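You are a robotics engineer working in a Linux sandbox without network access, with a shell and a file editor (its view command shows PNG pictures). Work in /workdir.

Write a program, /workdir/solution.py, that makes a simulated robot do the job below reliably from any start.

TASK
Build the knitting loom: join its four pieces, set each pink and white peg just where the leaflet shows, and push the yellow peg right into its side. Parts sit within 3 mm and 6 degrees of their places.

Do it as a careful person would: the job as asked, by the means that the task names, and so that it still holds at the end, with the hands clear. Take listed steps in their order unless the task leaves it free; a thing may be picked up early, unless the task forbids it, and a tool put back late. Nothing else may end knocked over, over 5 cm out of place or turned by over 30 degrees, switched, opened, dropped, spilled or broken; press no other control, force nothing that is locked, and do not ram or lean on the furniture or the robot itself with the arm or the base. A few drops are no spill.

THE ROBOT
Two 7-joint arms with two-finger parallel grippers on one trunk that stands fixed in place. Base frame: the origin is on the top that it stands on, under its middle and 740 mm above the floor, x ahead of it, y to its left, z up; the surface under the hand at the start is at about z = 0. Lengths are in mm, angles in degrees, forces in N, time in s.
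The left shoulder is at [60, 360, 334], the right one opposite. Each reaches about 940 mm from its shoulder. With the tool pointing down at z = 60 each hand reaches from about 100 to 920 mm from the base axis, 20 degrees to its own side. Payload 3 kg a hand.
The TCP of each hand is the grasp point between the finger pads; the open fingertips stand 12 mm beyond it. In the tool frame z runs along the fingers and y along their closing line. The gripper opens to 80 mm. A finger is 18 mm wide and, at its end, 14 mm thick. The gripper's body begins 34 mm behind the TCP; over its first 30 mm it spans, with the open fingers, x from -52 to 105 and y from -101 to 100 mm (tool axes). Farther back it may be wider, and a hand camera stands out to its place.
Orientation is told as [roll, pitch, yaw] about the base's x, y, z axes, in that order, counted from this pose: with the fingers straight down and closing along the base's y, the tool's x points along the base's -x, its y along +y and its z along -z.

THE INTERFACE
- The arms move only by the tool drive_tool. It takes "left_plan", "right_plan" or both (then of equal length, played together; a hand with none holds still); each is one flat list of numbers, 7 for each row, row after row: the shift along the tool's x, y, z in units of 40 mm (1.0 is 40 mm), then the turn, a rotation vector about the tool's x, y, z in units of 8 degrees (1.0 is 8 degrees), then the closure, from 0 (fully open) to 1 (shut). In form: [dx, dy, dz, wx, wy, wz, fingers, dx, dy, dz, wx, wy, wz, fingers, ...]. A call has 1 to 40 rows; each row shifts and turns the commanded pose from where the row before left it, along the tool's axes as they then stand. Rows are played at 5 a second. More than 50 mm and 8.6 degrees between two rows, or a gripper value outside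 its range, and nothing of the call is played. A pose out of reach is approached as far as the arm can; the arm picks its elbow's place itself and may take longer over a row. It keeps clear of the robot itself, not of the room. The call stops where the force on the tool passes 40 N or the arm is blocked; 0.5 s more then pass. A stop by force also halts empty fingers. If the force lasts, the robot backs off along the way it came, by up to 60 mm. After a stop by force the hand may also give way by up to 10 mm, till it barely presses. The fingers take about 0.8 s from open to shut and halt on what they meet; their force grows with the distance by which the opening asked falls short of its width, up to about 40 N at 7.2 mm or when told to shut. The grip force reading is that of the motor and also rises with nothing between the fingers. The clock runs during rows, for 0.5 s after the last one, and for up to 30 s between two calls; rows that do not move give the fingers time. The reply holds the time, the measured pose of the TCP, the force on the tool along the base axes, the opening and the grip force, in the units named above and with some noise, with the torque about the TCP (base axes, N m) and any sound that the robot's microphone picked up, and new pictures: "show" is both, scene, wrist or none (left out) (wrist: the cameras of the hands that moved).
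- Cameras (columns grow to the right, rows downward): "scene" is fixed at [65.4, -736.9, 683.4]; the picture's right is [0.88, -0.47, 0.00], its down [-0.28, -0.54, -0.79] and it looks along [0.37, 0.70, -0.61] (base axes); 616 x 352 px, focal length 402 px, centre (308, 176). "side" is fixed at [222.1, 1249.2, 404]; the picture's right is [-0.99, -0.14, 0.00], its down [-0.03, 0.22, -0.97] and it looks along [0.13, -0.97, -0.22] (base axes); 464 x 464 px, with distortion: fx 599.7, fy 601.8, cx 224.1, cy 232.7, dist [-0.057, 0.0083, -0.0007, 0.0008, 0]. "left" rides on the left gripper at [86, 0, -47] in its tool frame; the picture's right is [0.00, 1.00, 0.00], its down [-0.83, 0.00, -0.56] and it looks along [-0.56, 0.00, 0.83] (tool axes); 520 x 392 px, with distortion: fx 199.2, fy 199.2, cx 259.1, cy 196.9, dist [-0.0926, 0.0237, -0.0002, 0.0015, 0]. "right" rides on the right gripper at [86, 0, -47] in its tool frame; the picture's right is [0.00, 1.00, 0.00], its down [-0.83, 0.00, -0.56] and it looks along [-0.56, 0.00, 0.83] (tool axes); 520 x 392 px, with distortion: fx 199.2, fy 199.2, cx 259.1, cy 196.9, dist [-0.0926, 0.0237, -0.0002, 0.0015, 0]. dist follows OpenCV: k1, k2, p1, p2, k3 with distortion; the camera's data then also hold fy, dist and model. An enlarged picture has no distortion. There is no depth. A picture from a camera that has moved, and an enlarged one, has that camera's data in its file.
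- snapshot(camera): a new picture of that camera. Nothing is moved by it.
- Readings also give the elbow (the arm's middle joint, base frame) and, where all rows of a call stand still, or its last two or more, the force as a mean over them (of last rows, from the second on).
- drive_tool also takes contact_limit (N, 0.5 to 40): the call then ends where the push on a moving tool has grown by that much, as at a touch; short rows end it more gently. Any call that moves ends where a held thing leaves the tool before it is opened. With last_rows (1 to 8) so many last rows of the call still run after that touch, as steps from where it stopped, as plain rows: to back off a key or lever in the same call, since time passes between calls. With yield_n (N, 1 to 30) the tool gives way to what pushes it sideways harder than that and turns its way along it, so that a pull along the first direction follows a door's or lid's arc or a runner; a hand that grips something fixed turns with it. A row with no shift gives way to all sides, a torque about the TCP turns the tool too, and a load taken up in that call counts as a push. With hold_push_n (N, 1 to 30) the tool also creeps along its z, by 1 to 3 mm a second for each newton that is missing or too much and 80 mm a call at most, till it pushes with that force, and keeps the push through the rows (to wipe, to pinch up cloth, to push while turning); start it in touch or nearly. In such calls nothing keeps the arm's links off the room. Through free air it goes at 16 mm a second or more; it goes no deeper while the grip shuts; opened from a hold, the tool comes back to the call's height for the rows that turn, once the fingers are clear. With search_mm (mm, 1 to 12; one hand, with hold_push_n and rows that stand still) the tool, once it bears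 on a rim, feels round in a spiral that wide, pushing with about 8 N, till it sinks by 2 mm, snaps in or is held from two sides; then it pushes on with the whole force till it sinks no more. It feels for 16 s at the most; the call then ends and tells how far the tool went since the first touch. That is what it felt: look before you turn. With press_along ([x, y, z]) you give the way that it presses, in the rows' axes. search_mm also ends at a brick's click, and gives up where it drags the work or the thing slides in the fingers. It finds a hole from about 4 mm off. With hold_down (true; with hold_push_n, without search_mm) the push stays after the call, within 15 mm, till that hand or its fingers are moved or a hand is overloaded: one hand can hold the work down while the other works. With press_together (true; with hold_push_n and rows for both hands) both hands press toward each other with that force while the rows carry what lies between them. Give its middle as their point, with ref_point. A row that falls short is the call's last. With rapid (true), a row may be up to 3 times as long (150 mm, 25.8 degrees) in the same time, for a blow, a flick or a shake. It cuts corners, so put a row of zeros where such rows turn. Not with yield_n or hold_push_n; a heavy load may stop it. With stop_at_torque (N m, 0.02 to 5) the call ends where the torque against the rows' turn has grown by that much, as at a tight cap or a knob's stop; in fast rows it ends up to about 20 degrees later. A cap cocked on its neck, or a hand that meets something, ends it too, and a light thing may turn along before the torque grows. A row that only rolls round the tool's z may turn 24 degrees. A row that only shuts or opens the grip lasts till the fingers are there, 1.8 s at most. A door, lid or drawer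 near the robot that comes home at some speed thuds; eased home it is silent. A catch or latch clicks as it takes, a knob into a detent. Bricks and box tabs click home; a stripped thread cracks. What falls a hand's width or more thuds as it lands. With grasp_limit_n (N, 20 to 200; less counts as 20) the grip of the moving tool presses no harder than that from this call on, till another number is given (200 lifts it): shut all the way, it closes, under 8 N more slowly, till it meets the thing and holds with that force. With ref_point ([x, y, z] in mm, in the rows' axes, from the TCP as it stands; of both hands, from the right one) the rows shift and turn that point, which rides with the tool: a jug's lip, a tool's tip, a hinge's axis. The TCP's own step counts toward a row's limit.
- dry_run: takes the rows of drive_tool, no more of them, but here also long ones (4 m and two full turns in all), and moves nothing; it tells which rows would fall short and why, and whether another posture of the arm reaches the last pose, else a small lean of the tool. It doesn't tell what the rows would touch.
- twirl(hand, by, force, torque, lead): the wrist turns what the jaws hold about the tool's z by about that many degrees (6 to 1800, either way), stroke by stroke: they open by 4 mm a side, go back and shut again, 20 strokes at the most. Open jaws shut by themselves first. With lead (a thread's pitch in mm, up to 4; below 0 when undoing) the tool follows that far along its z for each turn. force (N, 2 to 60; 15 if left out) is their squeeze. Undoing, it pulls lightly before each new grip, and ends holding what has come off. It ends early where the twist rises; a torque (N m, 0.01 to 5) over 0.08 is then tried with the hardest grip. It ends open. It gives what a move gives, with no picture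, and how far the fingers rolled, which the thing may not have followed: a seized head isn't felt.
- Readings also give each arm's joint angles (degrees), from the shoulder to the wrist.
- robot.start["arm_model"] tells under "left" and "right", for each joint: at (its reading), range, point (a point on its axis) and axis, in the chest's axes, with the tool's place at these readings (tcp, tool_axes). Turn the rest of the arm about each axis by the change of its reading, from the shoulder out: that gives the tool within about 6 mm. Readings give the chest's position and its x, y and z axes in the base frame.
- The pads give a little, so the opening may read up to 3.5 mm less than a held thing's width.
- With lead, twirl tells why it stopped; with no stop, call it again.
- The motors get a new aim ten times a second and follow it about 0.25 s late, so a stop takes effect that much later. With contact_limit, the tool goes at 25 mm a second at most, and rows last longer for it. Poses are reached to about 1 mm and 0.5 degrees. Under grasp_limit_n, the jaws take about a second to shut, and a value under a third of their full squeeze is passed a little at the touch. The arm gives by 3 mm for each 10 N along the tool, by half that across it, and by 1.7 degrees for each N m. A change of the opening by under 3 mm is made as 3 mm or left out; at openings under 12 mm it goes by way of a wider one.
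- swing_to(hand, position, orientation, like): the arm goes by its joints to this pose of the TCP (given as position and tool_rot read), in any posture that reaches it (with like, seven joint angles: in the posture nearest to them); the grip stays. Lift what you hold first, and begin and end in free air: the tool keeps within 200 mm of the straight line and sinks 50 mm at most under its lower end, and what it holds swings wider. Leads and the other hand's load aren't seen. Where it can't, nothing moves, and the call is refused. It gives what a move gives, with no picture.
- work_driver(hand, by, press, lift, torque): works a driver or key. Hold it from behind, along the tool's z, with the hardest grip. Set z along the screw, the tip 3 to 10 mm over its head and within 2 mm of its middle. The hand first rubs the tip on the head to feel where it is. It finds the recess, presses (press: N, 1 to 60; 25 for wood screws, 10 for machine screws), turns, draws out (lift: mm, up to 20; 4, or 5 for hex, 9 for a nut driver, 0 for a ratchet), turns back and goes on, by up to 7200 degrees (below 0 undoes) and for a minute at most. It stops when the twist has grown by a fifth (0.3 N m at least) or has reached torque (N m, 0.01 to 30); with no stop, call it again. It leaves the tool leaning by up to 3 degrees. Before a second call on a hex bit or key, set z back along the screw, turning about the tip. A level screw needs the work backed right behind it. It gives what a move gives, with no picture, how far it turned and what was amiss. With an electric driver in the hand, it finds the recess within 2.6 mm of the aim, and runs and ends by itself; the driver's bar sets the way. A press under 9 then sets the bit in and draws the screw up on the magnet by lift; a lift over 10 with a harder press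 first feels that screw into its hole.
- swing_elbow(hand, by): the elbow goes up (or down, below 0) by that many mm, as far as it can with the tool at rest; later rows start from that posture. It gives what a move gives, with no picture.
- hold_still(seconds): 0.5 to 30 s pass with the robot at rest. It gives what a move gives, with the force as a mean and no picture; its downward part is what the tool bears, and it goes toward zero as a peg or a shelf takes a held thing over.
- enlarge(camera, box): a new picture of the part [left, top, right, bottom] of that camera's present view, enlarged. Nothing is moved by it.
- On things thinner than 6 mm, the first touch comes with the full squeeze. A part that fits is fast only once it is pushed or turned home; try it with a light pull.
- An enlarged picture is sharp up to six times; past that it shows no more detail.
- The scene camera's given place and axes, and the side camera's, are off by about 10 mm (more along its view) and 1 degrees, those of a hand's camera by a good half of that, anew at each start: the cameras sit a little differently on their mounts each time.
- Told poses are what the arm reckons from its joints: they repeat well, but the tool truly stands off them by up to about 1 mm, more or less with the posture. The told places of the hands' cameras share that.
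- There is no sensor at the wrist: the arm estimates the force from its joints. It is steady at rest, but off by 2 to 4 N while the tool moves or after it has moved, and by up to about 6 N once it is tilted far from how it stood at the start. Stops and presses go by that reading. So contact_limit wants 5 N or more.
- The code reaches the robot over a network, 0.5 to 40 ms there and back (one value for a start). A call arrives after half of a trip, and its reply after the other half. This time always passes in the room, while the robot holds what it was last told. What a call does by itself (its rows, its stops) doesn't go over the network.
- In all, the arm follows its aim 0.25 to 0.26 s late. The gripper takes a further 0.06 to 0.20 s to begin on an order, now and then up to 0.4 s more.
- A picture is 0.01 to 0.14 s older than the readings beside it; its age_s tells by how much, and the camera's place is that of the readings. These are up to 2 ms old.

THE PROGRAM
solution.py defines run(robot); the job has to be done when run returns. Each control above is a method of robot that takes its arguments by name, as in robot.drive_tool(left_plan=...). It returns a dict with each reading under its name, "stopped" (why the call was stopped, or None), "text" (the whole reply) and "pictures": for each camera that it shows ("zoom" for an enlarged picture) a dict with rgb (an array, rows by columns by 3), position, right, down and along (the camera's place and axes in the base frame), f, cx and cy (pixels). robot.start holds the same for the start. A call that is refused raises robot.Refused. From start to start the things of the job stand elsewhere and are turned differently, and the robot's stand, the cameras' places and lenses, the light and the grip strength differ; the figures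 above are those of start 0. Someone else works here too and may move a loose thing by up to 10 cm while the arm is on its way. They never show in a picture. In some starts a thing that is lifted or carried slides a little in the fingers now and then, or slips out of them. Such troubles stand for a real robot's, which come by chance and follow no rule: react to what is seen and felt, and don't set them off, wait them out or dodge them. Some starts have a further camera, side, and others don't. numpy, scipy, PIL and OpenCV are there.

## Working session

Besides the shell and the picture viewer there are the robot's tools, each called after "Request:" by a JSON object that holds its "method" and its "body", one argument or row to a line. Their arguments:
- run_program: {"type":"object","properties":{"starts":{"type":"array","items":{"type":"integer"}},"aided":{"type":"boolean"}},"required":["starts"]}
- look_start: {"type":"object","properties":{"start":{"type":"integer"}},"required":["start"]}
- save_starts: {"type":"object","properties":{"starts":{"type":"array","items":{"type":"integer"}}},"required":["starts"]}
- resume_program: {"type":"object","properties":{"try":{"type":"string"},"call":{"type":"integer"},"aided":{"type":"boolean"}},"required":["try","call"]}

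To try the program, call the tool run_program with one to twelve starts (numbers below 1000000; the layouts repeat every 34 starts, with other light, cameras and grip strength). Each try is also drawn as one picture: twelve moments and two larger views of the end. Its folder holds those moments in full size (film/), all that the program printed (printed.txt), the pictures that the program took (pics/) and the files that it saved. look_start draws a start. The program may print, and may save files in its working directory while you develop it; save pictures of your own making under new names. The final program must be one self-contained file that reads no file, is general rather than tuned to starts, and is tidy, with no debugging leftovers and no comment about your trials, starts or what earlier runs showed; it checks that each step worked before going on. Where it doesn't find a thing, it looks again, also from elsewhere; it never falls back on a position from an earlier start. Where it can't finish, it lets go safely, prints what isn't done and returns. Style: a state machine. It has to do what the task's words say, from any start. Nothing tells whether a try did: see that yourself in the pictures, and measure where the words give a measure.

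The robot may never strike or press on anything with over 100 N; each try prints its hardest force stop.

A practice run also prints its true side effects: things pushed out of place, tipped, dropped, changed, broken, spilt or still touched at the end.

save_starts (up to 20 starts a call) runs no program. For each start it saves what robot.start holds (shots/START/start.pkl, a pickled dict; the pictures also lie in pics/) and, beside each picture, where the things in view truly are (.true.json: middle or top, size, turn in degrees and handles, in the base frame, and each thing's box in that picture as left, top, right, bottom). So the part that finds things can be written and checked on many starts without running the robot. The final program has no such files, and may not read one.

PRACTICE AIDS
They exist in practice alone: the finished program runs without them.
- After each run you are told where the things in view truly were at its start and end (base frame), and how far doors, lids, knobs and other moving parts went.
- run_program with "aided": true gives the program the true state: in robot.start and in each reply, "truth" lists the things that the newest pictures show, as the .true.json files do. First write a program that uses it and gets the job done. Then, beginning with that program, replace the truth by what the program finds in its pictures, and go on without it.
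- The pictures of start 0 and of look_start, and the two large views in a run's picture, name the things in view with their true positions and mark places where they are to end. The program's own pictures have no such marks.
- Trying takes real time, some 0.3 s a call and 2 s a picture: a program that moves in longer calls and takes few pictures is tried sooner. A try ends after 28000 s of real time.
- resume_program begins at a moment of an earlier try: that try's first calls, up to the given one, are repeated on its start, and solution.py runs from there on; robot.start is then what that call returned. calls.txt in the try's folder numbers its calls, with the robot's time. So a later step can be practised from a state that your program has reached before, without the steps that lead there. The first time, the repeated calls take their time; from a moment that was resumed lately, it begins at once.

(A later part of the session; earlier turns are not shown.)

```bash
cd /workdir && cat src/00_head.py src/10_shapes.py src/20_vision.py
```

```text
"""Builds the knitting loom with two arms.  Lengths are in mm, angles in degrees, forces in N.

The hand cameras map the table and are calibrated on the fingers and the pieces.  A state machine then
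lays the purple bar on a free spot, lowers the two bends and the teal bar onto their dovetails, sets the
pink and the white pegs and pushes the yellow peg in.  Every step is aimed and checked by camera.
"""
import itertools
import math
from collections import Counter
from dataclasses import dataclass, replace
from enum import Enum, auto
from functools import cached_property

import cv2
import numpy as np
from numpy.linalg import inv
from scipy.optimize import least_squares
from scipy.spatial import cKDTree
from scipy.spatial.transform import Rotation


# ---------------------------------------------------------------- poses (4 x 4 matrices)

def frame(x=0.0, y=0.0, z=0.0, yaw=0.0, pitch=0.0, roll=0.0):
    cy, sy, cp, sp, cr, sr = (f(math.radians(a)) for a in (yaw, pitch, roll) for f in (math.cos, math.sin))
    return np.array([[cy * cp, cy * sp * sr - sy * cr, cy * sp * cr + sy * sr, x],
                     [sy * cp, sy * sp * sr + cy * cr, sy * sp * cr - cy * sr, y],
                     [-sp, cp * sr, cp * cr, z],
                     [0.0, 0.0, 0.0, 1.0]])


FINGERS_DOWN = frame(pitch=180)


def tool_frame(x, y, z, yaw, lean=0.0):
    """A tool pose; a positive lean about the closing line raises the camera's side."""
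    return frame(x, y, z, yaw, lean) @ FINGERS_DOWN


def twist(six):
    """The pose made of a shift and a rotation vector."""
    pose = np.eye(4)
    pose[:3, :3] = cv2.Rodrigues(np.radians(np.asarray(six[3:], float)))[0]
    pose[:3, 3] = six[:3]
    return pose


def untwist(pose):
    return np.r_[pose[:3, 3], Rotation.from_matrix(pose[:3, :3]).as_rotvec(degrees=True)]


def carry(pose, points):
    return np.asarray(points, float) @ pose[:3, :3].T + pose[:3, 3]


def shifted(pose, by):
    moved = pose.copy()
    moved[:3, 3] += by
    return moved


def raised(pose, by):
    return shifted(pose, (0, 0, by))


def heading(vector):
    return math.degrees(math.atan2(vector[1], vector[0]))


def yaw_of(pose):
    return heading(pose[:2, 0])


def wrap(angle):
    return (angle + 180) % 360 - 180


def norm(vector):
    return float(np.linalg.norm(vector))


def angle_between(a, b):
    return math.degrees(math.atan2(norm(np.cross(a, b)), np.dot(a, b)))


def apart(a, b):
    """The horizontal distance between two poses."""
    return norm(a[:2, 3] - b[:2, 3])


def levelled(pose, z=0.0):
    return frame(pose[0, 3], pose[1, 3], z, yaw_of(pose))


def cube(middle, half):
    return box_corners([(-half, half)] * 3) + middle


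def box_corners(box):
    return np.array(list(itertools.product(*box)), float)


def box_distance(points, boxes):
    """Signed distances (points by boxes) to boxes given as ((x0, x1), (y0, y1), (z0, z1))."""
    boxes = np.asarray(boxes, float)
    beyond = np.abs(points[:, None] - boxes.mean(2)) - (boxes[:, :, 1] - boxes[:, :, 0]) / 2
    return np.sqrt((np.maximum(beyond, 0) ** 2).sum(2)) + np.minimum(beyond.max(2), 0)


def ramp(value, zero, one):
    return np.clip((value - zero) / (one - zero), 0, 1)
# ---------------------------------------------------------------- the parts

HEIGHT = 22.0
BEVEL = 0.6
PEG_LENGTH = 52.5
PEG_TIP = 14.0


@dataclass
class Contour:
    """Points on the edges that a camera sees, in the shape's own frame."""
    points: np.ndarray
    tangents: np.ndarray
    outward: np.ndarray
    kinds: np.ndarray

    SKYLINE, CREASE, HOLE = range(3)

    def select(self, keep):
        return Contour(self.points[keep], self.tangents[keep], self.outward[keep], self.kinds[keep])


class Prism:
    """A flat part: an anticlockwise outline drawn up from z = 0, with chamfered holes."""
    CELL = 0.25
    REACH = 91

    def __init__(self, outline, holes=(), height=HEIGHT, all_drilled=True):
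        self.outline = np.array(outline, float)
        self.holes = np.array(holes if all_drilled else (), float).reshape(-1, 2)
        self.peg_seats = [frame(x, y, height - PEG_TIP) for x, y in holes]
        self.height = height
        self.box = (*zip(self.outline.min(0), self.outline.max(0)), (0, height))
        self.middle = np.mean(self.box, 1)
        self.bounds = np.vstack([np.c_[self.outline, np.full(len(self.outline), z)] for z in (0, height)])
        self.rim, self.along = self._walk_round()
        self.mask = np.zeros((int(2 * self.REACH / self.CELL),) * 2, np.uint8)
        cv2.fillPoly(self.mask, [np.int32(np.round((self.outline + self.REACH) / self.CELL))], 1)
        self.mask = cv2.erode(self.mask, np.ones((3, 3)))
        grid = np.mgrid[-self.REACH:self.REACH:7, -self.REACH:self.REACH:7].reshape(2, -1).T
        self.face = grid[self.covers(grid)].astype(float)
        plan = np.vstack([self.face, self.rim[::2]])
        self.balls = np.vstack([np.c_[plan, np.full(len(plan), height), np.zeros(len(plan))],
                                np.c_[self.rim[::2], np.tile([height / 2, 0], (len(self.rim[::2]), 1))]])

    def _walk_round(self):
        points, tangents = [], []
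        for a, b in zip(self.outline, np.roll(self.outline, -1, 0)):
            length = norm(b - a)
            steps = [length / 2] if length < 4 else np.linspace(1.2, length - 1.2, round(length / 2.2))
            points += [a + (b - a) * s / length for s in steps]
            tangents += [(b - a) / length] * len(steps)
        return np.array(points), np.array(tangents)

    def covers(self, points):
        cells = np.clip(np.round((points[..., :2] + self.REACH) / self.CELL).astype(int), 0, len(self.mask) - 1)
        return self.mask[cells[..., 1], cells[..., 0]] > 0

    def hides(self, points, eye):
        """Which points lie behind this part as seen from the eye."""
        sight = eye - points
        to_top = np.clip((self.height - points[:, 2:]) / np.maximum(sight[:, 2:], 1e-6), 0, 1)
        share = to_top * [0.03, 0.08, 0.16, 0.3, 0.45, 0.6, 0.8, 1]
        crossings = points[:, None] + share[..., None] * sight[:, None]
        return (self.covers(crossings) & (share > 0.004)).any(1)

    def contour(self, eye):
        count = len(self.rim)
        tangents = np.c_[self.along, np.zeros(count)]
        outward = np.cross(tangents, [0, 0, 1])
        top, foot = (np.c_[self.rim, np.full(count, z)] for z in (self.height, BEVEL))
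        facing = ((eye - top) * outward).sum(1) / np.linalg.norm(eye - top, axis=1)
        wall = facing > 0.06
        top[wall, 2] -= BEVEL / 3
        sharp = wall | (facing < 0.005)
        seen = wall & ~self.hides(foot, eye)
        points = [top[sharp], foot[seen]]
        directions = [tangents[sharp], tangents[seen]]
        kinds = [np.where(wall[sharp], Contour.CREASE, Contour.SKYLINE), np.full(seen.sum(), Contour.SKYLINE)]
        for hole in self.holes:
            bore = bore_contour(np.r_[hole, self.height], eye)
            points.append(bore.points)
            directions.append(bore.tangents)
            kinds.append(bore.kinds)
        directions = np.vstack(directions)
        return Contour(np.vstack(points), directions, np.cross(directions, [0, 0, 1]), np.concatenate(kinds))


def bore_contour(mouth, eye, count=20):
    """The lower edge of the chamfer of an upright hole, as far as the rim leaves it in sight."""
    turn = np.arange(count) * 2 * np.pi / count
    radial = np.c_[np.cos(turn), np.sin(turn), np.zeros(count)]
    points = mouth + 4.1 * radial - [0, 0, 1]
    sight = eye - points
    seen = (sight * radial).sum(1) < 1.05 * sight[:, 2]
    return Contour(points, np.cross(radial, [0, 0, 1]), -radial, np.full(count, Contour.HOLE)).select(seen)


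class Turned:
    """A round part along z, tip at the origin, made of convex sections given as (z, radius) lists."""

    def __init__(self, sections):
        turn = np.arange(48) * 2 * np.pi / 48
        self.sections = [np.vstack([np.c_[r * np.cos(turn), r * np.sin(turn), np.full(48, z)] for z, r in section])
                         for section in sections]
        self.profile = np.array([ring for section in sections for ring in section], float)
        widest, length = self.profile[:, 1].max(), self.profile[:, 0].max()
        self.box = ((-widest, widest), (-widest, widest), (0, length))
        self.middle = np.mean(self.box, 1)
        self.bounds = np.vstack(self.sections)[::4]
        self.balls = np.array([[0, 0, z, r] for z, r in
                               [(4, 4.5), (9, 4.5), (16, 6.3), (23, 6.3), (30, 6.3), (37, 6.3), (length - 6.5, 7.8)]])

    def radius(self, z):
        return np.interp(z, self.profile[:, 0] + np.arange(len(self.profile)) * 1e-6, self.profile[:, 1], 0, 0)

    def hides(self, points, eye):
        sight = eye - points
        share = np.clip(-(points[:, :2] * sight[:, :2]).sum(1) / ((sight[:, :2] ** 2).sum(1) + 1e-9), 0, 1)
        length = np.linalg.norm(sight, axis=1, keepdims=True)
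        near = points[:, None] + (share[:, None] + np.linspace(-12, 12, 9) / length)[..., None] * sight[:, None]
        radius = self.radius(near[..., 2])
        return ((radius > 0) & (np.hypot(near[..., 0], near[..., 1]) < radius + 0.6)).any(1) & (share > 0)

    def contour(self, eye):
        ahead = (self.middle - eye) / norm(self.middle - eye)
        across = np.cross(ahead, [0.01, 0.007, 1])
        across /= norm(across)
        axes = np.c_[across, np.cross(ahead, across)]

        def flatten(points):
            return np.float32(1000 * ((points - eye) @ axes) / ((points - eye) @ ahead)[:, None])

        hulls = [section[cv2.convexHull(flatten(section), returnPoints=False)[:, 0]] for section in self.sections]
        outlines = [flatten(hull) for hull in hulls]
        points, tangents, outward = [], [], []
        for index, hull in enumerate(hulls):
            loop = np.vstack([hull, hull[:1]])
            run = np.r_[0, np.cumsum(np.linalg.norm(np.diff(loop, axis=0) @ axes, axis=1))]
            marks = np.arange(0.3, run[-1], 0.8)
            here = np.column_stack([np.interp(marks, run, loop[:, k]) for k in range(3)])
            along = np.diff(loop, axis=0)[np.searchsorted(run, marks, side="right") - 1]
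            along /= np.linalg.norm(along, axis=1, keepdims=True)
            out = np.cross(along, ahead)
            out *= np.sign((out * (here - hull.mean(0))).sum(1))[:, None]
            free = np.all([outside(flatten(here), other) > 2 for k, other in enumerate(outlines) if k != index], axis=0)
            points.append(here[free])
            tangents.append(along[free])
            outward.append(out[free])
        points = np.vstack(points)
        return Contour(points, np.vstack(tangents), np.vstack(outward), np.full(len(points), Contour.SKYLINE))


def outside(points, hull):
    """How far points lie outside a convex polygon that runs anticlockwise."""
    normals = (np.roll(hull, -1, 0) - hull)[:, ::-1] * [1, -1]
    normals = normals / (np.linalg.norm(normals, axis=1, keepdims=True) + 1e-9)
    return (points @ normals.T - (hull * normals).sum(1)).max(1)


def arc(radius, first, last, count, x=0.0):
    return [(x + radius * math.cos(a), radius * math.sin(a)) for a in np.radians(np.linspace(first, last, count))]


def bar_outline():
    end = [(56.9, -15), (56.9, -4.95), (66.9, -7.9), (66.9, 7.9), (56.9, 4.95), (56.9, 15)]
    return end + [(-x, -y) for x, y in end]


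def bend_outline():
    def socket(y):
        return [(0.2, y + 5.35), (10.3, y + 8.4), (10.3, y - 8.4), (0.2, y - 5.35)]
    return arc(64.9, -89.82, 89.82, 61) + socket(50) + arc(35.1, 89.67, -89.67, 37) + socket(-50)


def rectangle(length, width):
    return [(length / 2, -width / 2), (length / 2, width / 2), (-length / 2, width / 2), (-length / 2, -width / 2)]


BAR = Prism(bar_outline(), [(-38, 0), (0, 0), (38, 0)])
BEND = Prism(bend_outline(), arc(50, -67.5, 67.5, 4))
RACK = Prism(rectangle(169.6, 79.5), list(itertools.product((-66, -22, 22, 66), (-22, 22))), 24.0, all_drilled=False)
CRADLE = Prism(rectangle(46, 46), height=16.0)
PEG = Turned([[(0, 3.1), (0.9, 4), (PEG_TIP, 4)],
              [(PEG_TIP, 6), (44, 6)],
              [(44, 6), (47, 7.3), (50, 6.9), (PEG_LENGTH, 3.9)]])
SIDE_HOLE = frame(19, -15, 11, yaw=-90, pitch=90)


@dataclass(eq=False)
class Thing:
    shape: object
    colour: str
    pose: np.ndarray

    @property
    def place(self):
        return carry(self.pose, self.shape.middle)

    @property
    def bounds(self):
        return carry(self.pose, self.shape.bounds)

    @property
    def upright(self):
        return self.pose[2, 2] > 0.9

    @property
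    def name(self):
        return f"{self.colour} {'peg' if self.shape is PEG else 'bend' if self.shape is BEND else 'bar'}"

    def balls(self):
        """Balls (x, y, z, radius) that stand for the thing in checks for clearance."""
        return np.c_[carry(self.pose, self.shape.balls[:, :3]), self.shape.balls[:, 3]]


def hidden(points, eye, things):
    """Which points lie behind one of the things."""
    behind = np.zeros(len(points), bool)
    for thing in things:
        back = inv(thing.pose)
        behind[~behind] = thing.shape.hides(carry(back, points[~behind]), carry(back, eye))
    return behind


class Group:
    """Things taken as one rigid shape, whose frame is the base's."""

    def __init__(self, things):
        self.things = things
        self.balls = np.vstack([thing.balls() for thing in things])
        self.middle = self.balls[:, :3].mean(0)

    def contour(self, eye):
        parts = []
        for thing in self.things:
            own = thing.shape.contour(carry(inv(thing.pose), eye))
            others = [other for other in self.things if other is not thing]
            own = own.select(~hidden(carry(thing.pose, own.points), eye, others))
            turn = thing.pose[:3, :3].T
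            parts.append((carry(thing.pose, own.points), own.tangents @ turn, own.outward @ turn, own.kinds))
        return Contour(*map(np.concatenate, zip(*parts)))
# ---------------------------------------------------------------- the hand and its camera

MOUNT = frame(85.8, 0, -47.1, yaw=90, roll=-34.23)
OPEN = 80.0
BODY_BOXES = [((-18, 18), (-101, 101), (-48, -34)),
              ((-24, 24), (-104, 104), (-100, -46)),
              ((-53, -28), (-14, 14), (-77, -45)),
              ((72, 100), (-14, 14), (-70, -47)),
              ((86, 110), (-14, 14), (-84, -58)),
              ((24, 80), (-8, 8), (-106, -66)),
              ((-48, 48), (-82, 82), (-150, -100))]


def finger_boxes(width):
    """Boxes in the tool's frame: for each finger its tip, its slanting middle and its root."""
    boxes = []
    for inner, outer, thick, heights in ((0, 14.5, 9, (-7, 12)), (7, 20, 10, (-14, -7)), (10, 26, 10.5, (-34, -14))):
        boxes += [((-thick, thick), sorted((side * (width / 2 + inner), side * (width / 2 + outer))), heights)
                  for side in (-1, 1)]
    return boxes


def hand_boxes(width):
    return finger_boxes(width) + BODY_BOXES


# Each colour is a product of tests on a pixel's tints (see View.tints), counted from the table's.
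COLOURS = {
    "teal": lambda r, b, light: (ramp(-r, 0.1, 0.3), ramp(b + 0.25 * r, 0.1, 0)),
    "purple": lambda r, b, light: (ramp(b, 0.04, 0.16), ramp(r, 0.08, 0.24), ramp(b - 0.45 * r, -0.08, 0)),
    "pink": lambda r, b, light: (ramp(r, 0.28, 0.55), ramp(b - 0.3 * r, -0.42, -0.3), ramp(b - 0.45 * r, 0, -0.08)),
    "yellow": lambda r, b, light: (ramp(-b - 1.5 * r, 0.05, 0.3), ramp(-b, 0.4, 0.7), ramp(r, 0.05, 0.15)),
    "wood": lambda r, b, light: (ramp(r - b - 0.2 * np.clip(light, -0.8, 0), 0.4, 0.53), ramp(-b, 0.14, 0.22),
                                 ramp(-b - 1.5 * r, 0.25, 0.1)),
    "white": lambda r, b, light: (ramp(r - b + 0.4 * np.clip(light, 0, 0.3), 0.06, 0.22),
                                  ramp(r - b - 0.2 * np.clip(light, -0.8, 0), 0.53, 0.4),
                                  ramp(np.abs(r + b), 0.2, 0.12), ramp(light, -1.0, -0.7)),
    "table": lambda r, b, light: (ramp(r - b, 0.16, 0.1), ramp(np.hypot(r, b), 0.17, 0.11), ramp(light, -1.1, -0.9)),
    "black": lambda r, b, light: (ramp(light, 0.1, -0.9),),
}


class Camera:
    """What is learnt about a hand's camera: where it is told to sit, the error of that, and the table's tints."""

    def __init__(self):
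        self.mount = MOUNT
        self.error = np.eye(4)
        self.table = np.zeros(3)


class View:
    """One enlarged, and so undistorted, picture of a hand's camera."""

    def __init__(self, picture, camera, reading, width, robot_balls=()):
        self.camera = camera
        self.reading = reading
        self.width = width
        self.robot_balls = np.reshape(robot_balls, (-1, 4))
        self.rgb = np.asarray(picture["rgb"])
        self.focal = float(picture["f"])
        self.centre = np.array([picture["cx"], picture["cy"]], float) - 0.5
        self.size = np.array(self.rgb.shape[1::-1])
        u, _, v = np.linalg.svd(np.c_[picture["right"], picture["down"], picture["along"]])
        self.told = np.eye(4)
        self.told[:3, :3], self.told[:3, 3] = u @ v, picture["position"]
        self.maps = {}

    @property
    def tool(self):
        return self.told @ inv(self.camera.mount)

    @property
    def pose(self):
        return self.told @ self.camera.error

    @property
    def eye(self):
        return self.pose[:3, 3]

    @property
    def matrix(self):
        lens = np.array([[self.focal, 0, self.centre[0]], [0, self.focal, self.centre[1]], [0, 0, 1]])
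        return lens @ inv(self.pose)[:3]

    def project(self, points, pose=None):
        seen = carry(inv(self.pose if pose is None else pose), points)
        return seen[..., :2] / np.maximum(seen[..., 2:], 1) * self.focal + self.centre

    def contains(self, pixels, margin=1.0):
        return ((pixels >= margin) & (pixels <= self.size - 1 - margin)).all(-1)

    def scale(self, point):
        """Pixels per mm at a point."""
        return self.focal / max(carry(inv(self.pose), point)[2], 20)

    def fill(self, mask, points, value):
        """Paints the convex outline of some points into a mask."""
        cv2.fillConvexPoly(mask, cv2.convexHull(np.int32(np.round(self.project(points)))), value)

    def behind_robot(self, points):
        """Which points have an arm or this camera's own hand in front of them."""
        middles, radii = self.robot_balls[:, :3] - self.eye, self.robot_balls[:, 3]
        rays = points - self.eye
        lengths = np.linalg.norm(rays, axis=1, keepdims=True)
        ahead = rays @ middles.T / lengths
        run = np.clip(ahead, 0, lengths)
        arms = (middles ** 2).sum(1) - 2 * run * ahead + run ** 2 < radii ** 2
        boxes = np.array(finger_boxes(self.width) + BODY_BOXES[:2], float) + [-1.2, 1.2]
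        eye = carry(inv(self.tool), self.eye)
        low, high = ((boxes[..., k] - eye) / (rays @ self.tool[:3, :3] + 1e-9)[:, None] for k in (0, 1))
        enter, leave = np.minimum(low, high).max(2), np.maximum(low, high).min(2)
        return arms.any(1) | ((enter < leave) & (enter > 0) & (enter < 1)).any(1)

    @cached_property
    def clear(self):
        """1 where the picture shows the room, 0 where the robot is in the way."""
        pixels = np.mgrid[:self.size[0]:4, :self.size[1]:4].T + 1.5
        rays = np.dstack([(pixels - self.centre) / self.focal, np.ones(pixels.shape[:2])])
        blocked = self.behind_robot(carry(self.pose, 1000 * rays.reshape(-1, 3))).reshape(pixels.shape[:2])
        return cv2.resize(np.float32(~blocked), tuple(map(int, self.size)), interpolation=cv2.INTER_NEAREST)

    def shows(self, points):
        seen = self.contains(self.project(points), 3)
        if seen.any():
            seen[seen] = ~self.behind_robot(points[seen])
        return seen

    @cached_property
    def smooth(self):
        return cv2.GaussianBlur(np.float32(self.rgb), (0, 0), 0.8)

    @property
    def tints(self):
        """Logarithms of red over green, blue over green, and green."""
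        red, green, blue = cv2.split(np.log(self.smooth + 4))
        return np.dstack([red - green, blue - green, green])

    def likeness(self, colour):
        """For each pixel, from 0 to 1, how well it matches a colour."""
        if colour not in self.maps:
            tints = cv2.split(np.float32(self.tints - self.camera.table))
            self.maps[colour] = np.float32(math.prod(COLOURS[colour](*tints)))
        return self.maps[colour]

    def sample(self, image, pixels):
        if not len(pixels):
            return np.zeros(pixels.shape[:-1] + image.shape[2:], np.float32)
        grid = np.float32(pixels).reshape(len(pixels), -1, 2)
        values = cv2.remap(image, grid, None, cv2.INTER_LINEAR, borderMode=cv2.BORDER_REPLICATE)
        return values.reshape(pixels.shape[:-1] + image.shape[2:])

    def share(self, colour, points):
        """How much of the colour is seen at these points; None if most of them are out of sight."""
        seen = self.shows(points)
        if seen.mean() < 0.5:
            return None
        return float(self.sample(self.likeness(colour), self.project(points[seen])).mean())


# ---------------------------------------------------------------- fitting shapes to pictures

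@dataclass
class Matches:
    """Edge points of a shape, the pixels where they were found, and the edges' normals in the picture."""
    view: View
    points: np.ndarray
    pixels: np.ndarray
    normals: np.ndarray
    sought: int

    def misses(self, pose, camera_pose=None):
        return ((self.view.project(carry(pose, self.points), camera_pose) - self.pixels) * self.normals).sum(1)


def peak_offsets(strength, offsets):
    """For each row the place of its highest value, between the samples, and that value."""
    rows = np.arange(len(strength))
    best = np.clip(strength.argmax(1), 1, len(offsets) - 2)
    before, peak, after = (strength[rows, best + k] for k in (-1, 0, 1))
    nudge = np.clip((before - after) / np.minimum(2 * (before - 2 * peak + after), -1e-9), -1, 1)
    return offsets[best] + nudge * (offsets[1] - offsets[0]), np.where((peak >= before) & (peak >= after), peak, 0)


def in_sight(view, points, others):
    seen = view.shows(points)
    seen[seen] = ~hidden(points[seen], view.eye, others)
    return seen


def visible_contour(view, shape, pose, others=()):
    contour = shape.contour(carry(inv(pose), view.eye))
    return contour.select(in_sight(view, carry(pose, contour.points), others))


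def match_edges(view, contour, pose, colours, reach):
    """Looks for a contour's edges within `reach` pixels: from afar by colour, close by by contrast."""
    coarse = reach > 3
    if coarse:
        contour = contour.select(contour.kinds != Contour.CREASE)
    if not len(contour.points):
        return Matches(view, contour.points, np.zeros((0, 2)), np.zeros((0, 2)), 0)
    pixels = view.project(carry(pose, contour.points))
    along, outward = (view.project(carry(pose, contour.points + 0.1 * d)) - pixels
                      for d in (contour.tangents, contour.outward))
    normals = along[:, ::-1] * [1, -1] / (np.linalg.norm(along, axis=1, keepdims=True) + 1e-9)
    normals *= np.sign((normals * outward).sum(1))[:, None]

    step, side = (0.5, 4) if coarse else (0.25, 4)
    count = math.ceil(reach / step)
    offsets = np.arange(-count, count + 1) * step
    line = pixels[:, None] + (np.arange(-count - side, count + side + 1) * step)[:, None] * normals[:, None]
    rgb = view.sample(view.smooth, line)
    inner, outer = slice(0, -2 * side), slice(2 * side, None)
    change = rgb[:, inner] - rgb[:, outer]
    darker = change.mean(2) / (rgb[:, inner].mean(2) + 10)
    is_hole = (contour.kinds == Contour.HOLE)[:, None]
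    if coarse:
        own = sum(view.sample(view.likeness(colour), line) for colour in colours)
        strength = np.where(is_hole, 1.2 * darker * own[:, inner], own[:, inner] - own[:, outer])
        found, peak = peak_offsets(strength * (1 - 0.4 * (offsets / reach) ** 2), offsets)
        good = peak > 0.22
    else:
        strength = np.linalg.norm(change, axis=2) + np.linalg.norm(change - change.mean(2, keepdims=True), axis=2)
        strength[is_hole & (darker < 0)] = 0
        found, peak = peak_offsets(strength * (1 - 0.15 * (offsets / reach) ** 2), offsets)
        good = peak > 9
    return Matches(view, contour.points[good], (pixels + found[:, None] * normals)[good], normals[good], len(good))


@dataclass
class Fit:
    pose: np.ndarray
    matches: list

    @property
    def sought(self):
        """How many edge points were in sight."""
        return sum(match.sought for match in self.matches)

    @cached_property
    def quality(self):
        """The share of them that agree with the pictures."""
        return sum((np.abs(match.misses(self.pose)) < 0.9).sum() for match in self.matches) / max(self.sought, 25)


def solve_pose(matches, pose, guess, pivot, slack, tolerance):
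    """Gauss-Newton on the edge misses, held to the guess by `slack` (mm and degrees about the pivot).

    A seventh unknown is by how many pixels blur and shading make the shape look fatter or thinner all round.
    """
    stiffness = 1 / np.square([*slack, 0.4])
    for _ in range(4):
        normal, pull = np.diag(stiffness), -np.r_[untwist(inv(guess @ pivot) @ pose @ pivot), 0] * stiffness
        nudges = [pose @ pivot @ twist(0.05 * axis) @ inv(pivot) for axis in np.eye(6)]
        for match in matches:
            if len(match.points):
                misses = match.misses(pose)
                slopes = np.column_stack([*((match.misses(nudge) - misses) / 0.05 for nudge in nudges),
                                          np.ones(len(misses))])
                weights = min(1, 40 / len(misses)) / (tolerance ** 2 + misses ** 2 * (1 + (misses / tolerance) ** 2 / 9))
                normal = normal + slopes.T @ (slopes * weights[:, None])
                pull = pull - slopes.T @ (misses * weights)
        pose = pose @ pivot @ twist(np.linalg.solve(normal, pull)[:6]) @ inv(pivot)
    return pose


def fit_shape(shape, colours, guess, views, slack, reach, others=(), axes=np.eye(4)):
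    """Fits a shape that is within `reach` mm of the guess and perhaps behind some others.

    The slack counts along the given axes.
    """
    middle = carry(guess, shape.middle)
    pivot = inv(guess) @ shifted(axes, middle - axes[:3, 3])
    views = [view for view in views if view.shows(carry(guess, shape.balls[:, :3])).any()]
    pose, matches = guess, []
    if views:
        scales = np.array([view.scale(middle) for view in views])
        spans = [reach] * math.ceil(reach / 9)
        while spans[-1] * scales.max() > 5:
            spans.append(spans[-1] * 0.6)
        for reaches in [np.maximum(span * scales, 3.5) for span in spans] + [[2.5] * len(views), [1.8] * len(views)]:
            matches = [match_edges(view, visible_contour(view, shape, pose, others), pose, colours, pixels)
                       for view, pixels in zip(views, reaches)]
            pose = solve_pose(matches, pose, guess, pivot, np.asarray(slack, float), max(0.35, max(reaches) / 6))
    return Fit(pose, matches)
```

```bash
cd /workdir && cat src/30_finding.py
```

```text
# ---------------------------------------------------------------- finding things

ON_TABLE = (6, 6, 0.7, 0.4, 0.4, 8)
FALLEN = (6, 6, 4, 8, 8, 8)
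WORK_AREA = ((10, 690), (-1020, 640))
STOCK = {(BAR, "purple"): 1, (BAR, "teal"): 1, (BEND, "teal"): 2, (RACK, "wood"): 2,
         (PEG, "pink"): 7, (PEG, "white"): 7, (PEG, "yellow"): 1}


class Plan:
    """Pictures laid over one another on level planes.  Maps are indexed [y, x]."""

    def __init__(self, views, area, cell=2.0):
        self.views = views
        self.cell = cell
        self.origin = np.array(area, float)[:, 0]
        self.size = tuple(int(span / cell) for span in np.ptp(area, axis=1))

    def lay(self, view, image, z):
        plane = [[self.cell, 0, self.origin[0]], [0, self.cell, self.origin[1]], [0, 0, z], [0, 0, 1]]
        return cv2.warpPerspective(image, view.matrix @ plane, self.size, flags=cv2.WARP_INVERSE_MAP | cv2.INTER_LINEAR)

    def evidence(self, colour, heights):
        """How much of a colour the pictures show at these heights over each cell."""
        shown, weight = (sum(self.lay(view, image(view), z) for view in self.views for z in heights)
                         for image in (lambda view: view.likeness(colour) * view.clear, lambda view: view.clear))
        return shown / np.maximum(weight, 0.6 * len(heights))

    def places(self, rows, columns):
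        return self.origin + self.cell * np.c_[columns, rows]

    def spot(self, evidence, outline, yaws, least, count, band=(3, 8)):
        """Poses at which an outline is filled with evidence and a band round it isn't, the best first."""
        half = math.ceil((np.linalg.norm(outline, axis=1).max() + band[1]) / self.cell)
        scores = []
        for yaw in yaws:
            inside = np.zeros((2 * half + 1,) * 2, np.uint8)
            corners = np.array(outline) @ frame(yaw=yaw)[:2, :2].T / self.cell + half
            cv2.fillPoly(inside, [np.int32(np.round(corners * 16))], 1, shift=4)
            away = cv2.distanceTransform(1 - inside, cv2.DIST_L2, 5) * self.cell
            ring = (away >= band[0]) & (away <= band[1])
            kernel = np.float32(inside / inside.sum() - ring / ring.sum())
            scores.append(cv2.filter2D(evidence, -1, kernel, borderType=cv2.BORDER_CONSTANT))
        best, places = np.max(scores, 0), []
        while len(places) < count and best.max() > least:
            row, column = map(int, np.unravel_index(best.argmax(), best.shape))
            yaw = yaws[np.argmax([score[row, column] for score in scores])]
            places.append(frame(*self.places(row, column)[0], 0, yaw))
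            cv2.circle(best, (column, row), max(4, half // 3), 0, -1)
        return places


def fit_each(thing, views, reach, others=()):
    """Fits a thing in each of the views that show enough of it."""
    fits = [fit_shape(thing.shape, [thing.colour], thing.pose, [view], (6, 6, 3, 0.8, 0.8, 5), reach, others)
            for view in views]
    return [fit for fit in fits if fit.sought > 80]


def confirm_flat(guess, views, others=()):
    """The piece or rack that lies near a guessed one, and how well it fits."""
    fit = fit_shape(guess.shape, [guess.colour], guess.pose, views, ON_TABLE, 14, others)
    thing = replace(guess, pose=levelled(fit.pose))
    return thing, np.mean([fit.quality for fit in fit_each(thing, views, 14, others)] or [0])


def find_flats(plan, former=()):
    """The pieces and the racks.  The places of former things are tried besides those that the colours suggest."""
    candidates = [confirm_flat(thing, plan.views, neighbours(thing, former))
                  for thing in former if thing.shape in (BAR, BEND, RACK)]
    for (shape, colour), count in STOCK.items():
        if shape is not PEG:
            yaws = np.arange(0, 360 if shape is BEND else 180, 7.5)
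            evidence = plan.evidence(colour, [shape.height * 0.7])
            candidates += [confirm_flat(Thing(shape, colour, place @ frame(*-shape.middle[:2])), plan.views)
                           for place in plan.spot(evidence, shape.outline - shape.middle[:2], yaws, 0.4, count + 3)]
    found = []
    for thing, quality in sorted(candidates, key=lambda candidate: -candidate[1]):
        face = carry(thing.pose, np.c_[thing.shape.face, np.zeros(len(thing.shape.face))])
        if (quality > 0.55 and len(of_kind(found, thing.shape, thing.colour)) < STOCK[thing.shape, thing.colour]
                and all(other.shape.covers(carry(inv(other.pose), face)).mean() < 0.2 for other in found)):
            found.append(thing)
    return found


def neighbours(thing, things):
    """The things that are near enough to hide a part of a thing."""
    span = np.ptp(thing.shape.box[:2], axis=1).max() / 2
    return [other for other in things if other is not thing
            and norm(other.place[:2] - thing.place[:2]) < span + (80 if other.shape is PEG else 140)]


def of_kind(things, shape, colour):
    return [thing for thing in things if thing.shape is shape and thing.colour == colour]


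def lying_pose(place, height=6.5, slope=2.3):
    """A peg that lies with its middle over this place and its head toward the place's x."""
    return place @ frame(z=height, pitch=90 - slope) @ frame(z=-PEG_LENGTH / 2)


def end_for_end(pose):
    """A lying peg's pose with head and tip changed over; on a level support the head stays the higher end."""
    slope = math.degrees(math.asin(pose[2, 2]))
    middle = frame(z=PEG_LENGTH / 2)
    return pose @ middle @ frame(roll=180) @ frame(pitch=-2 * slope * (abs(slope) < 5)) @ inv(middle)


def covered(points, things):
    """Whether a rack or a piece lies under or over one of these points."""
    return any(thing.shape in (RACK, BAR, BEND) and thing.shape.covers(carry(inv(thing.pose), points)).any()
               for thing in things)


def overlap(peg, other):
    return other.shape is PEG and np.linalg.norm(peg.balls()[:, None, :3] - other.balls()[:, :3], axis=2).min() < 7


def peg_contrast(views, peg, others):
    """How much more of its colour is seen along a peg than to its left or to its right."""
    axis = carry(peg.pose, np.outer([20, 28, 35, 41, 45, 48, 50], [0, 0, 1]))
    rows = []
    for view in views:
        across = np.cross(peg.pose[:3, 2], axis[-1] - view.eye)
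        points = axis[in_sight(view, axis, others)][:, None] + np.outer([0, -11, 11], across / norm(across))
        rows += list(view.sample(view.likeness(peg.colour), view.project(points)))
    middle, left, right = np.mean(rows, axis=0) if len(rows) > 2 else np.zeros(3)
    return middle - max(left, right)


def lying_guesses(plan, colour, height, slopes):
    places = plan.spot(plan.evidence(colour, [height]), rectangle(46, 8), np.arange(0, 180, 10), 0.3, 8)
    return [lying_pose(place @ frame(yaw=turn) @ frame(-3), height, slope)
            for place, turn, slope in itertools.product(places, (0, 180), slopes)]


def usual_guesses(plan, colour, things):
    """Poses at which a peg of this colour may lie, stand or sit, each with the slack and the reach for its fit."""
    loose = lying_guesses(plan, colour, 6.5, [2.3])
    if colour == "yellow":
        loose += lying_guesses(plan, colour, CRADLE.height - 0.3, [0])
        seated = [bar.pose @ SIDE_HOLE @ frame(z=-PEG_TIP) for bar in of_kind(things, BAR, "purple")]
    else:
        loose += plan.spot(plan.evidence(colour, [34, 42, 49]), arc(3.5, 0, 330, 12), [0], 0.16, 18, (6, 11))
        seated = [host.pose @ seat for host in things if host.shape is not PEG for seat in host.shape.peg_seats]
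    return ([(pose, ON_TABLE, 6) for pose in loose if not covered(carry(pose, PEG.middle), things)]
            + [(pose, ON_TABLE, 3) for pose in seated])


def fallen_guesses(plan, colour, things):
    """The same for a peg that has fallen onto a rack or a piece, or leans on one."""
    poses = lying_guesses(plan, colour, HEIGHT + 7.5, [2.3]) + lying_guesses(plan, colour, 19, [-28, 28])
    return [(pose, FALLEN, 8) for pose in poses if covered(carry(pose, PEG.balls[:, :3]), things)]


def confirm_pegs(guesses, colour, views, things):
    """The pegs near the guesses that aren't among the things, the likeliest first."""
    candidates = []
    for guess, slack, reach in guesses:
        near = neighbours(Thing(PEG, colour, guess), things)
        fit = fit_shape(PEG, [colour], guess, views, slack, reach, near)
        peg = Thing(PEG, colour, fit.pose)
        if fit.quality > 0.58 and peg_contrast(views, peg, near) > 0.35:
            candidates.append((fit.quality - reach / 40, peg))
    found = []
    for _, peg in sorted(candidates, key=lambda candidate: -candidate[0]):
        if not any(overlap(peg, other) for other in things + found):
            found.append(peg)
    return found


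def find_pegs(plan, colour, things, former=()):
    """The pegs of one colour.  The places of former ones are tried too, and odd places if some are missing."""
    guesses = usual_guesses(plan, colour, things) + [(peg.pose, ON_TABLE, 6) for peg in of_kind(former, PEG, colour)]
    found = confirm_pegs(guesses, colour, plan.views, things)
    if len(found) < STOCK[PEG, colour]:
        found += confirm_pegs(fallen_guesses(plan, colour, things), colour, plan.views, things + found)
    return found[:STOCK[PEG, colour]]


def on_cradle(peg):
    """Whether the yellow peg is neither on the table nor in the purple bar."""
    return peg.place[2] > 13.5


def cradle_under(peg):
    return Thing(CRADLE, "wood", frame(*carry(peg.pose, [0, 0, 29])[:2], 0, heading(peg.pose[:3, 2])))


def side_hole_contrast(view, bar_pose):
    """How much the place of the side hole differs from the wall beside it; near 0 on the plain side."""
    patch = np.mgrid[-7:7.1:0.5, -7:7.1:0.5, :1].reshape(3, -1).T

    def roughness(along):
        light = view.sample(view.tints[..., 2], view.project(carry(bar_pose @ frame(along) @ SIDE_HOLE, patch)))
        light = cv2.GaussianBlur(light.reshape(29, 29), (0, 0), 1.5).ravel()
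        shading = np.c_[patch[:, :2], patch[:, 0] ** 2, np.ones(len(patch))]
        return np.std(light - shading @ np.linalg.lstsq(shading, light, rcond=None)[0])

    return roughness(0) - min(roughness(-19), roughness(19))


class Clutter:
    """Whatever else stands on the table, carved out of the space in which the pictures don't show the table."""
    CELL = 6.0
    LEAFLET_SLOPE = math.tan(math.radians(61))

    def __init__(self, views, things):
        plan = Plan(views, ((-60, 900), (-1200, 900)), self.CELL)
        bare, known = [], []
        for view in views:
            bare.append(cv2.erode(np.float32(view.likeness("table") > 0.5) * view.clear, np.ones((3, 3))))
            mask = np.zeros(view.clear.shape, np.uint8)
            for thing in things:
                view.fill(mask, thing.bounds, 1)
            known.append(cv2.dilate(mask, np.ones((13, 13))))

        def count(masks, z):
            return sum(plan.lay(view, np.float32(mask), z) for view, mask in zip(views, masks))

        free = count(bare, 0) > 0.3
        self.outline = self._table_outline(plan, free)
        self.wall = self._far_edge()
        cells = plan.places(*np.indices(free.shape).reshape(2, -1))
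        on_table = (outside(cells, self.outline) < -self.CELL).reshape(free.shape)
        unexplained = count([view.clear * (1 - mask) for view, mask in zip(views, known)], 0) > 0.5
        solid = cv2.morphologyEx(np.uint8(on_table & unexplained & ~free), cv2.MORPH_OPEN, np.ones((2, 2)))
        heights, rising = np.zeros(free.shape), solid > 0
        for z in range(15, 301, 15):
            heights[rising] = z
            rising &= count(bare, z) < 0.3
        self._slope_leaflets(solid, heights, (cells @ self.wall[:2] - self.wall[2]).reshape(free.shape))
        self.balls = self._stack(plan, heights)

    @staticmethod
    def _table_outline(plan, free):
        _, labels, stats, _ = cv2.connectedComponentsWithStats(cv2.morphologyEx(np.uint8(free), cv2.MORPH_OPEN,
                                                                                np.ones((3, 3))))
        cells = plan.places(*np.nonzero(labels == 1 + stats[1:, cv2.CC_STAT_AREA].argmax()))
        return cv2.approxPolyDP(cv2.convexHull(np.float32(cells)), 6, True)[:, 0]

    def _far_edge(self):
        """The wall behind the table, as its normal and its distance from the origin."""
        normals = (np.roll(self.outline, -1, 0) - self.outline)[:, ::-1] * [1, -1]
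        longest = np.argmax(normals[:, 0] * (normals[:, 0] > 2 * np.abs(normals[:, 1])))
        normal = normals[longest] / norm(normals[longest])
        return np.r_[normal, self.outline[longest] @ normal]

    def _slope_leaflets(self, solid, heights, depth):
        """A wide thing that reaches back to the wall is a leaflet, and leans back."""
        count, labels = cv2.connectedComponents(cv2.morphologyEx(solid, cv2.MORPH_CLOSE, np.ones((3, 3))))
        for label in range(1, count):
            part = labels == label
            if part.sum() * self.CELL ** 2 > 40000 and depth[part].max() > -60:
                heights[part] = np.minimum(self.LEAFLET_SLOPE * (depth[part] - depth[part].min() + self.CELL), 265)

    def _stack(self, plan, heights):
        lowest_near = cv2.erode(heights, np.ones((3, 3)))
        rows, columns = np.nonzero(heights)
        balls = [(*place, z, self.CELL / 2) for place, row, column in zip(plan.places(rows, columns), rows, columns)
                 for z in np.arange(heights[row, column], lowest_near[row, column] - 1, -14)]
        return np.array(balls).reshape(-1, 4)


# ---------------------------------------------------------------- calibrating the cameras

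PAD_CORNERS = np.array([(8.8, 9.7, 10.1), (11.85, 7.73, -6.2), (-6.3, 7.43, -6.47)])


def pad_contour(width):
    """The edges of the black finger pads, in the tool's frame."""
    tip, near, far = PAD_CORNERS + [0, width / 2, 0]
    inward = np.array([0, -5, 0])
    edges = [(tip + inward, tip), (tip, near), (near, far), (far, far + inward)]
    points = np.vstack([np.linspace(a, b, 10)[1:-1] for a, b in edges])
    tangents = np.repeat([(b - a) / norm(b - a) for a, b in edges], 8, axis=0)
    outward = np.repeat([(0, 0, 1), (0, 1, 0), (0, 1, 0), (-1, 0, 0)], 8, axis=0)
    both = [np.vstack([part, part * [1, -1, 1]]) for part in (points, tangents, outward)]
    return Contour(*both, np.full(64, Contour.SKYLINE))


def match_pads(view, reach):
    contour = pad_contour(view.width)
    contour = contour.select(view.contains(view.project(carry(view.tool, contour.points)), 8))
    return match_edges(view, contour, view.tool, ["black"], reach)


def learn_table_colour(camera, views):
    grid = np.c_[np.mgrid[150:450:10, -700:400:10].reshape(2, -1).T, np.zeros(3300)]
    tints = [view.sample(view.tints, pixels[view.contains(pixels)]) for view in views for pixels in [view.project(grid)]]
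    camera.table = np.median(np.vstack(tints), axis=0)


def find_pads(camera, views):
    """Tries out shifts of the camera on its mount until the pads are where they belong."""
    shifts = np.mgrid[-15:15.1:1.5, -15:15.1:1.5, -35:35.1:2.5].reshape(3, -1).T
    scores = np.zeros(len(shifts))
    for view in views:
        contour = pad_contour(view.width)
        for sign in (1, -1):
            points = carry(view.tool, (contour.points - 1.5 * sign * contour.outward)[::2])
            points = points[view.contains(view.project(points, view.told))]
            if len(points):
                pixels = view.project(points - (shifts @ view.told[:3, :3].T)[:, None], view.told)
                scores += sign * view.sample(view.likeness("black"), pixels).sum(1)
    camera.error = frame(*shifts[scores.argmax()])


def adjust(cameras, pads, sightings):
    """Finds the cameras' errors and the things' places that agree best with all the matched edges."""
    def settle(values):
        for camera, six in zip(cameras, values[:6 * len(cameras)].reshape(-1, 6)):
            camera.error = twist(six)
        for (thing, _), (x, y, yaw) in zip(sightings, values[6 * len(cameras):].reshape(-1, 3)):
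            thing.pose = frame(x, y, 0, yaw)

    def weighed(match, pose, spread):
        return match.misses(pose) / (match.view.scale(pose[:3, 3]) * spread * math.sqrt(len(match.points) / 4 + 1))

    def misses(values):
        settle(values)
        return np.concatenate([values[:6 * len(cameras)] / slack]
                              + [weighed(match, match.view.tool, 0.15) for match in pads]
                              + [weighed(match, thing.pose, 0.7) for thing, fits in sightings
                                 for fit in fits for match in fit.matches])

    tilt = 0.6 if sightings else 0.02
    slack = np.tile([6, 6, 15, tilt, tilt, 0.6], len(cameras))
    start = [untwist(camera.error) for camera in cameras]
    start += [[*thing.pose[:2, 3], yaw_of(thing.pose)] for thing, _ in sightings]
    settle(least_squares(misses, np.concatenate(start), loss="soft_l1", f_scale=0.5, max_nfev=15).x)


def calibrate_on_fingers(views):
    cameras = list({id(view.camera): view.camera for view in views}.values())
    for camera in cameras:
        own = [view for view in views if view.camera is camera]
        camera.mount = MOUNT @ twist(np.mean([untwist(inv(view.reading @ MOUNT) @ view.told) for view in own], axis=0))
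        learn_table_colour(camera, own)
        find_pads(camera, own)
    for reach in (8, 5, 2.5):
        adjust(cameras, [match_pads(view, reach) for view in views], [])


def calibrate_on_things(views, things):
    cameras = list({id(view.camera): view.camera for view in views}.values())
    pads = [match_pads(view, 2.5) for view in views]
    for reach in (14, 4):
        adjust(cameras, pads, [(thing, fit_each(thing, views, reach)) for thing in things])
```

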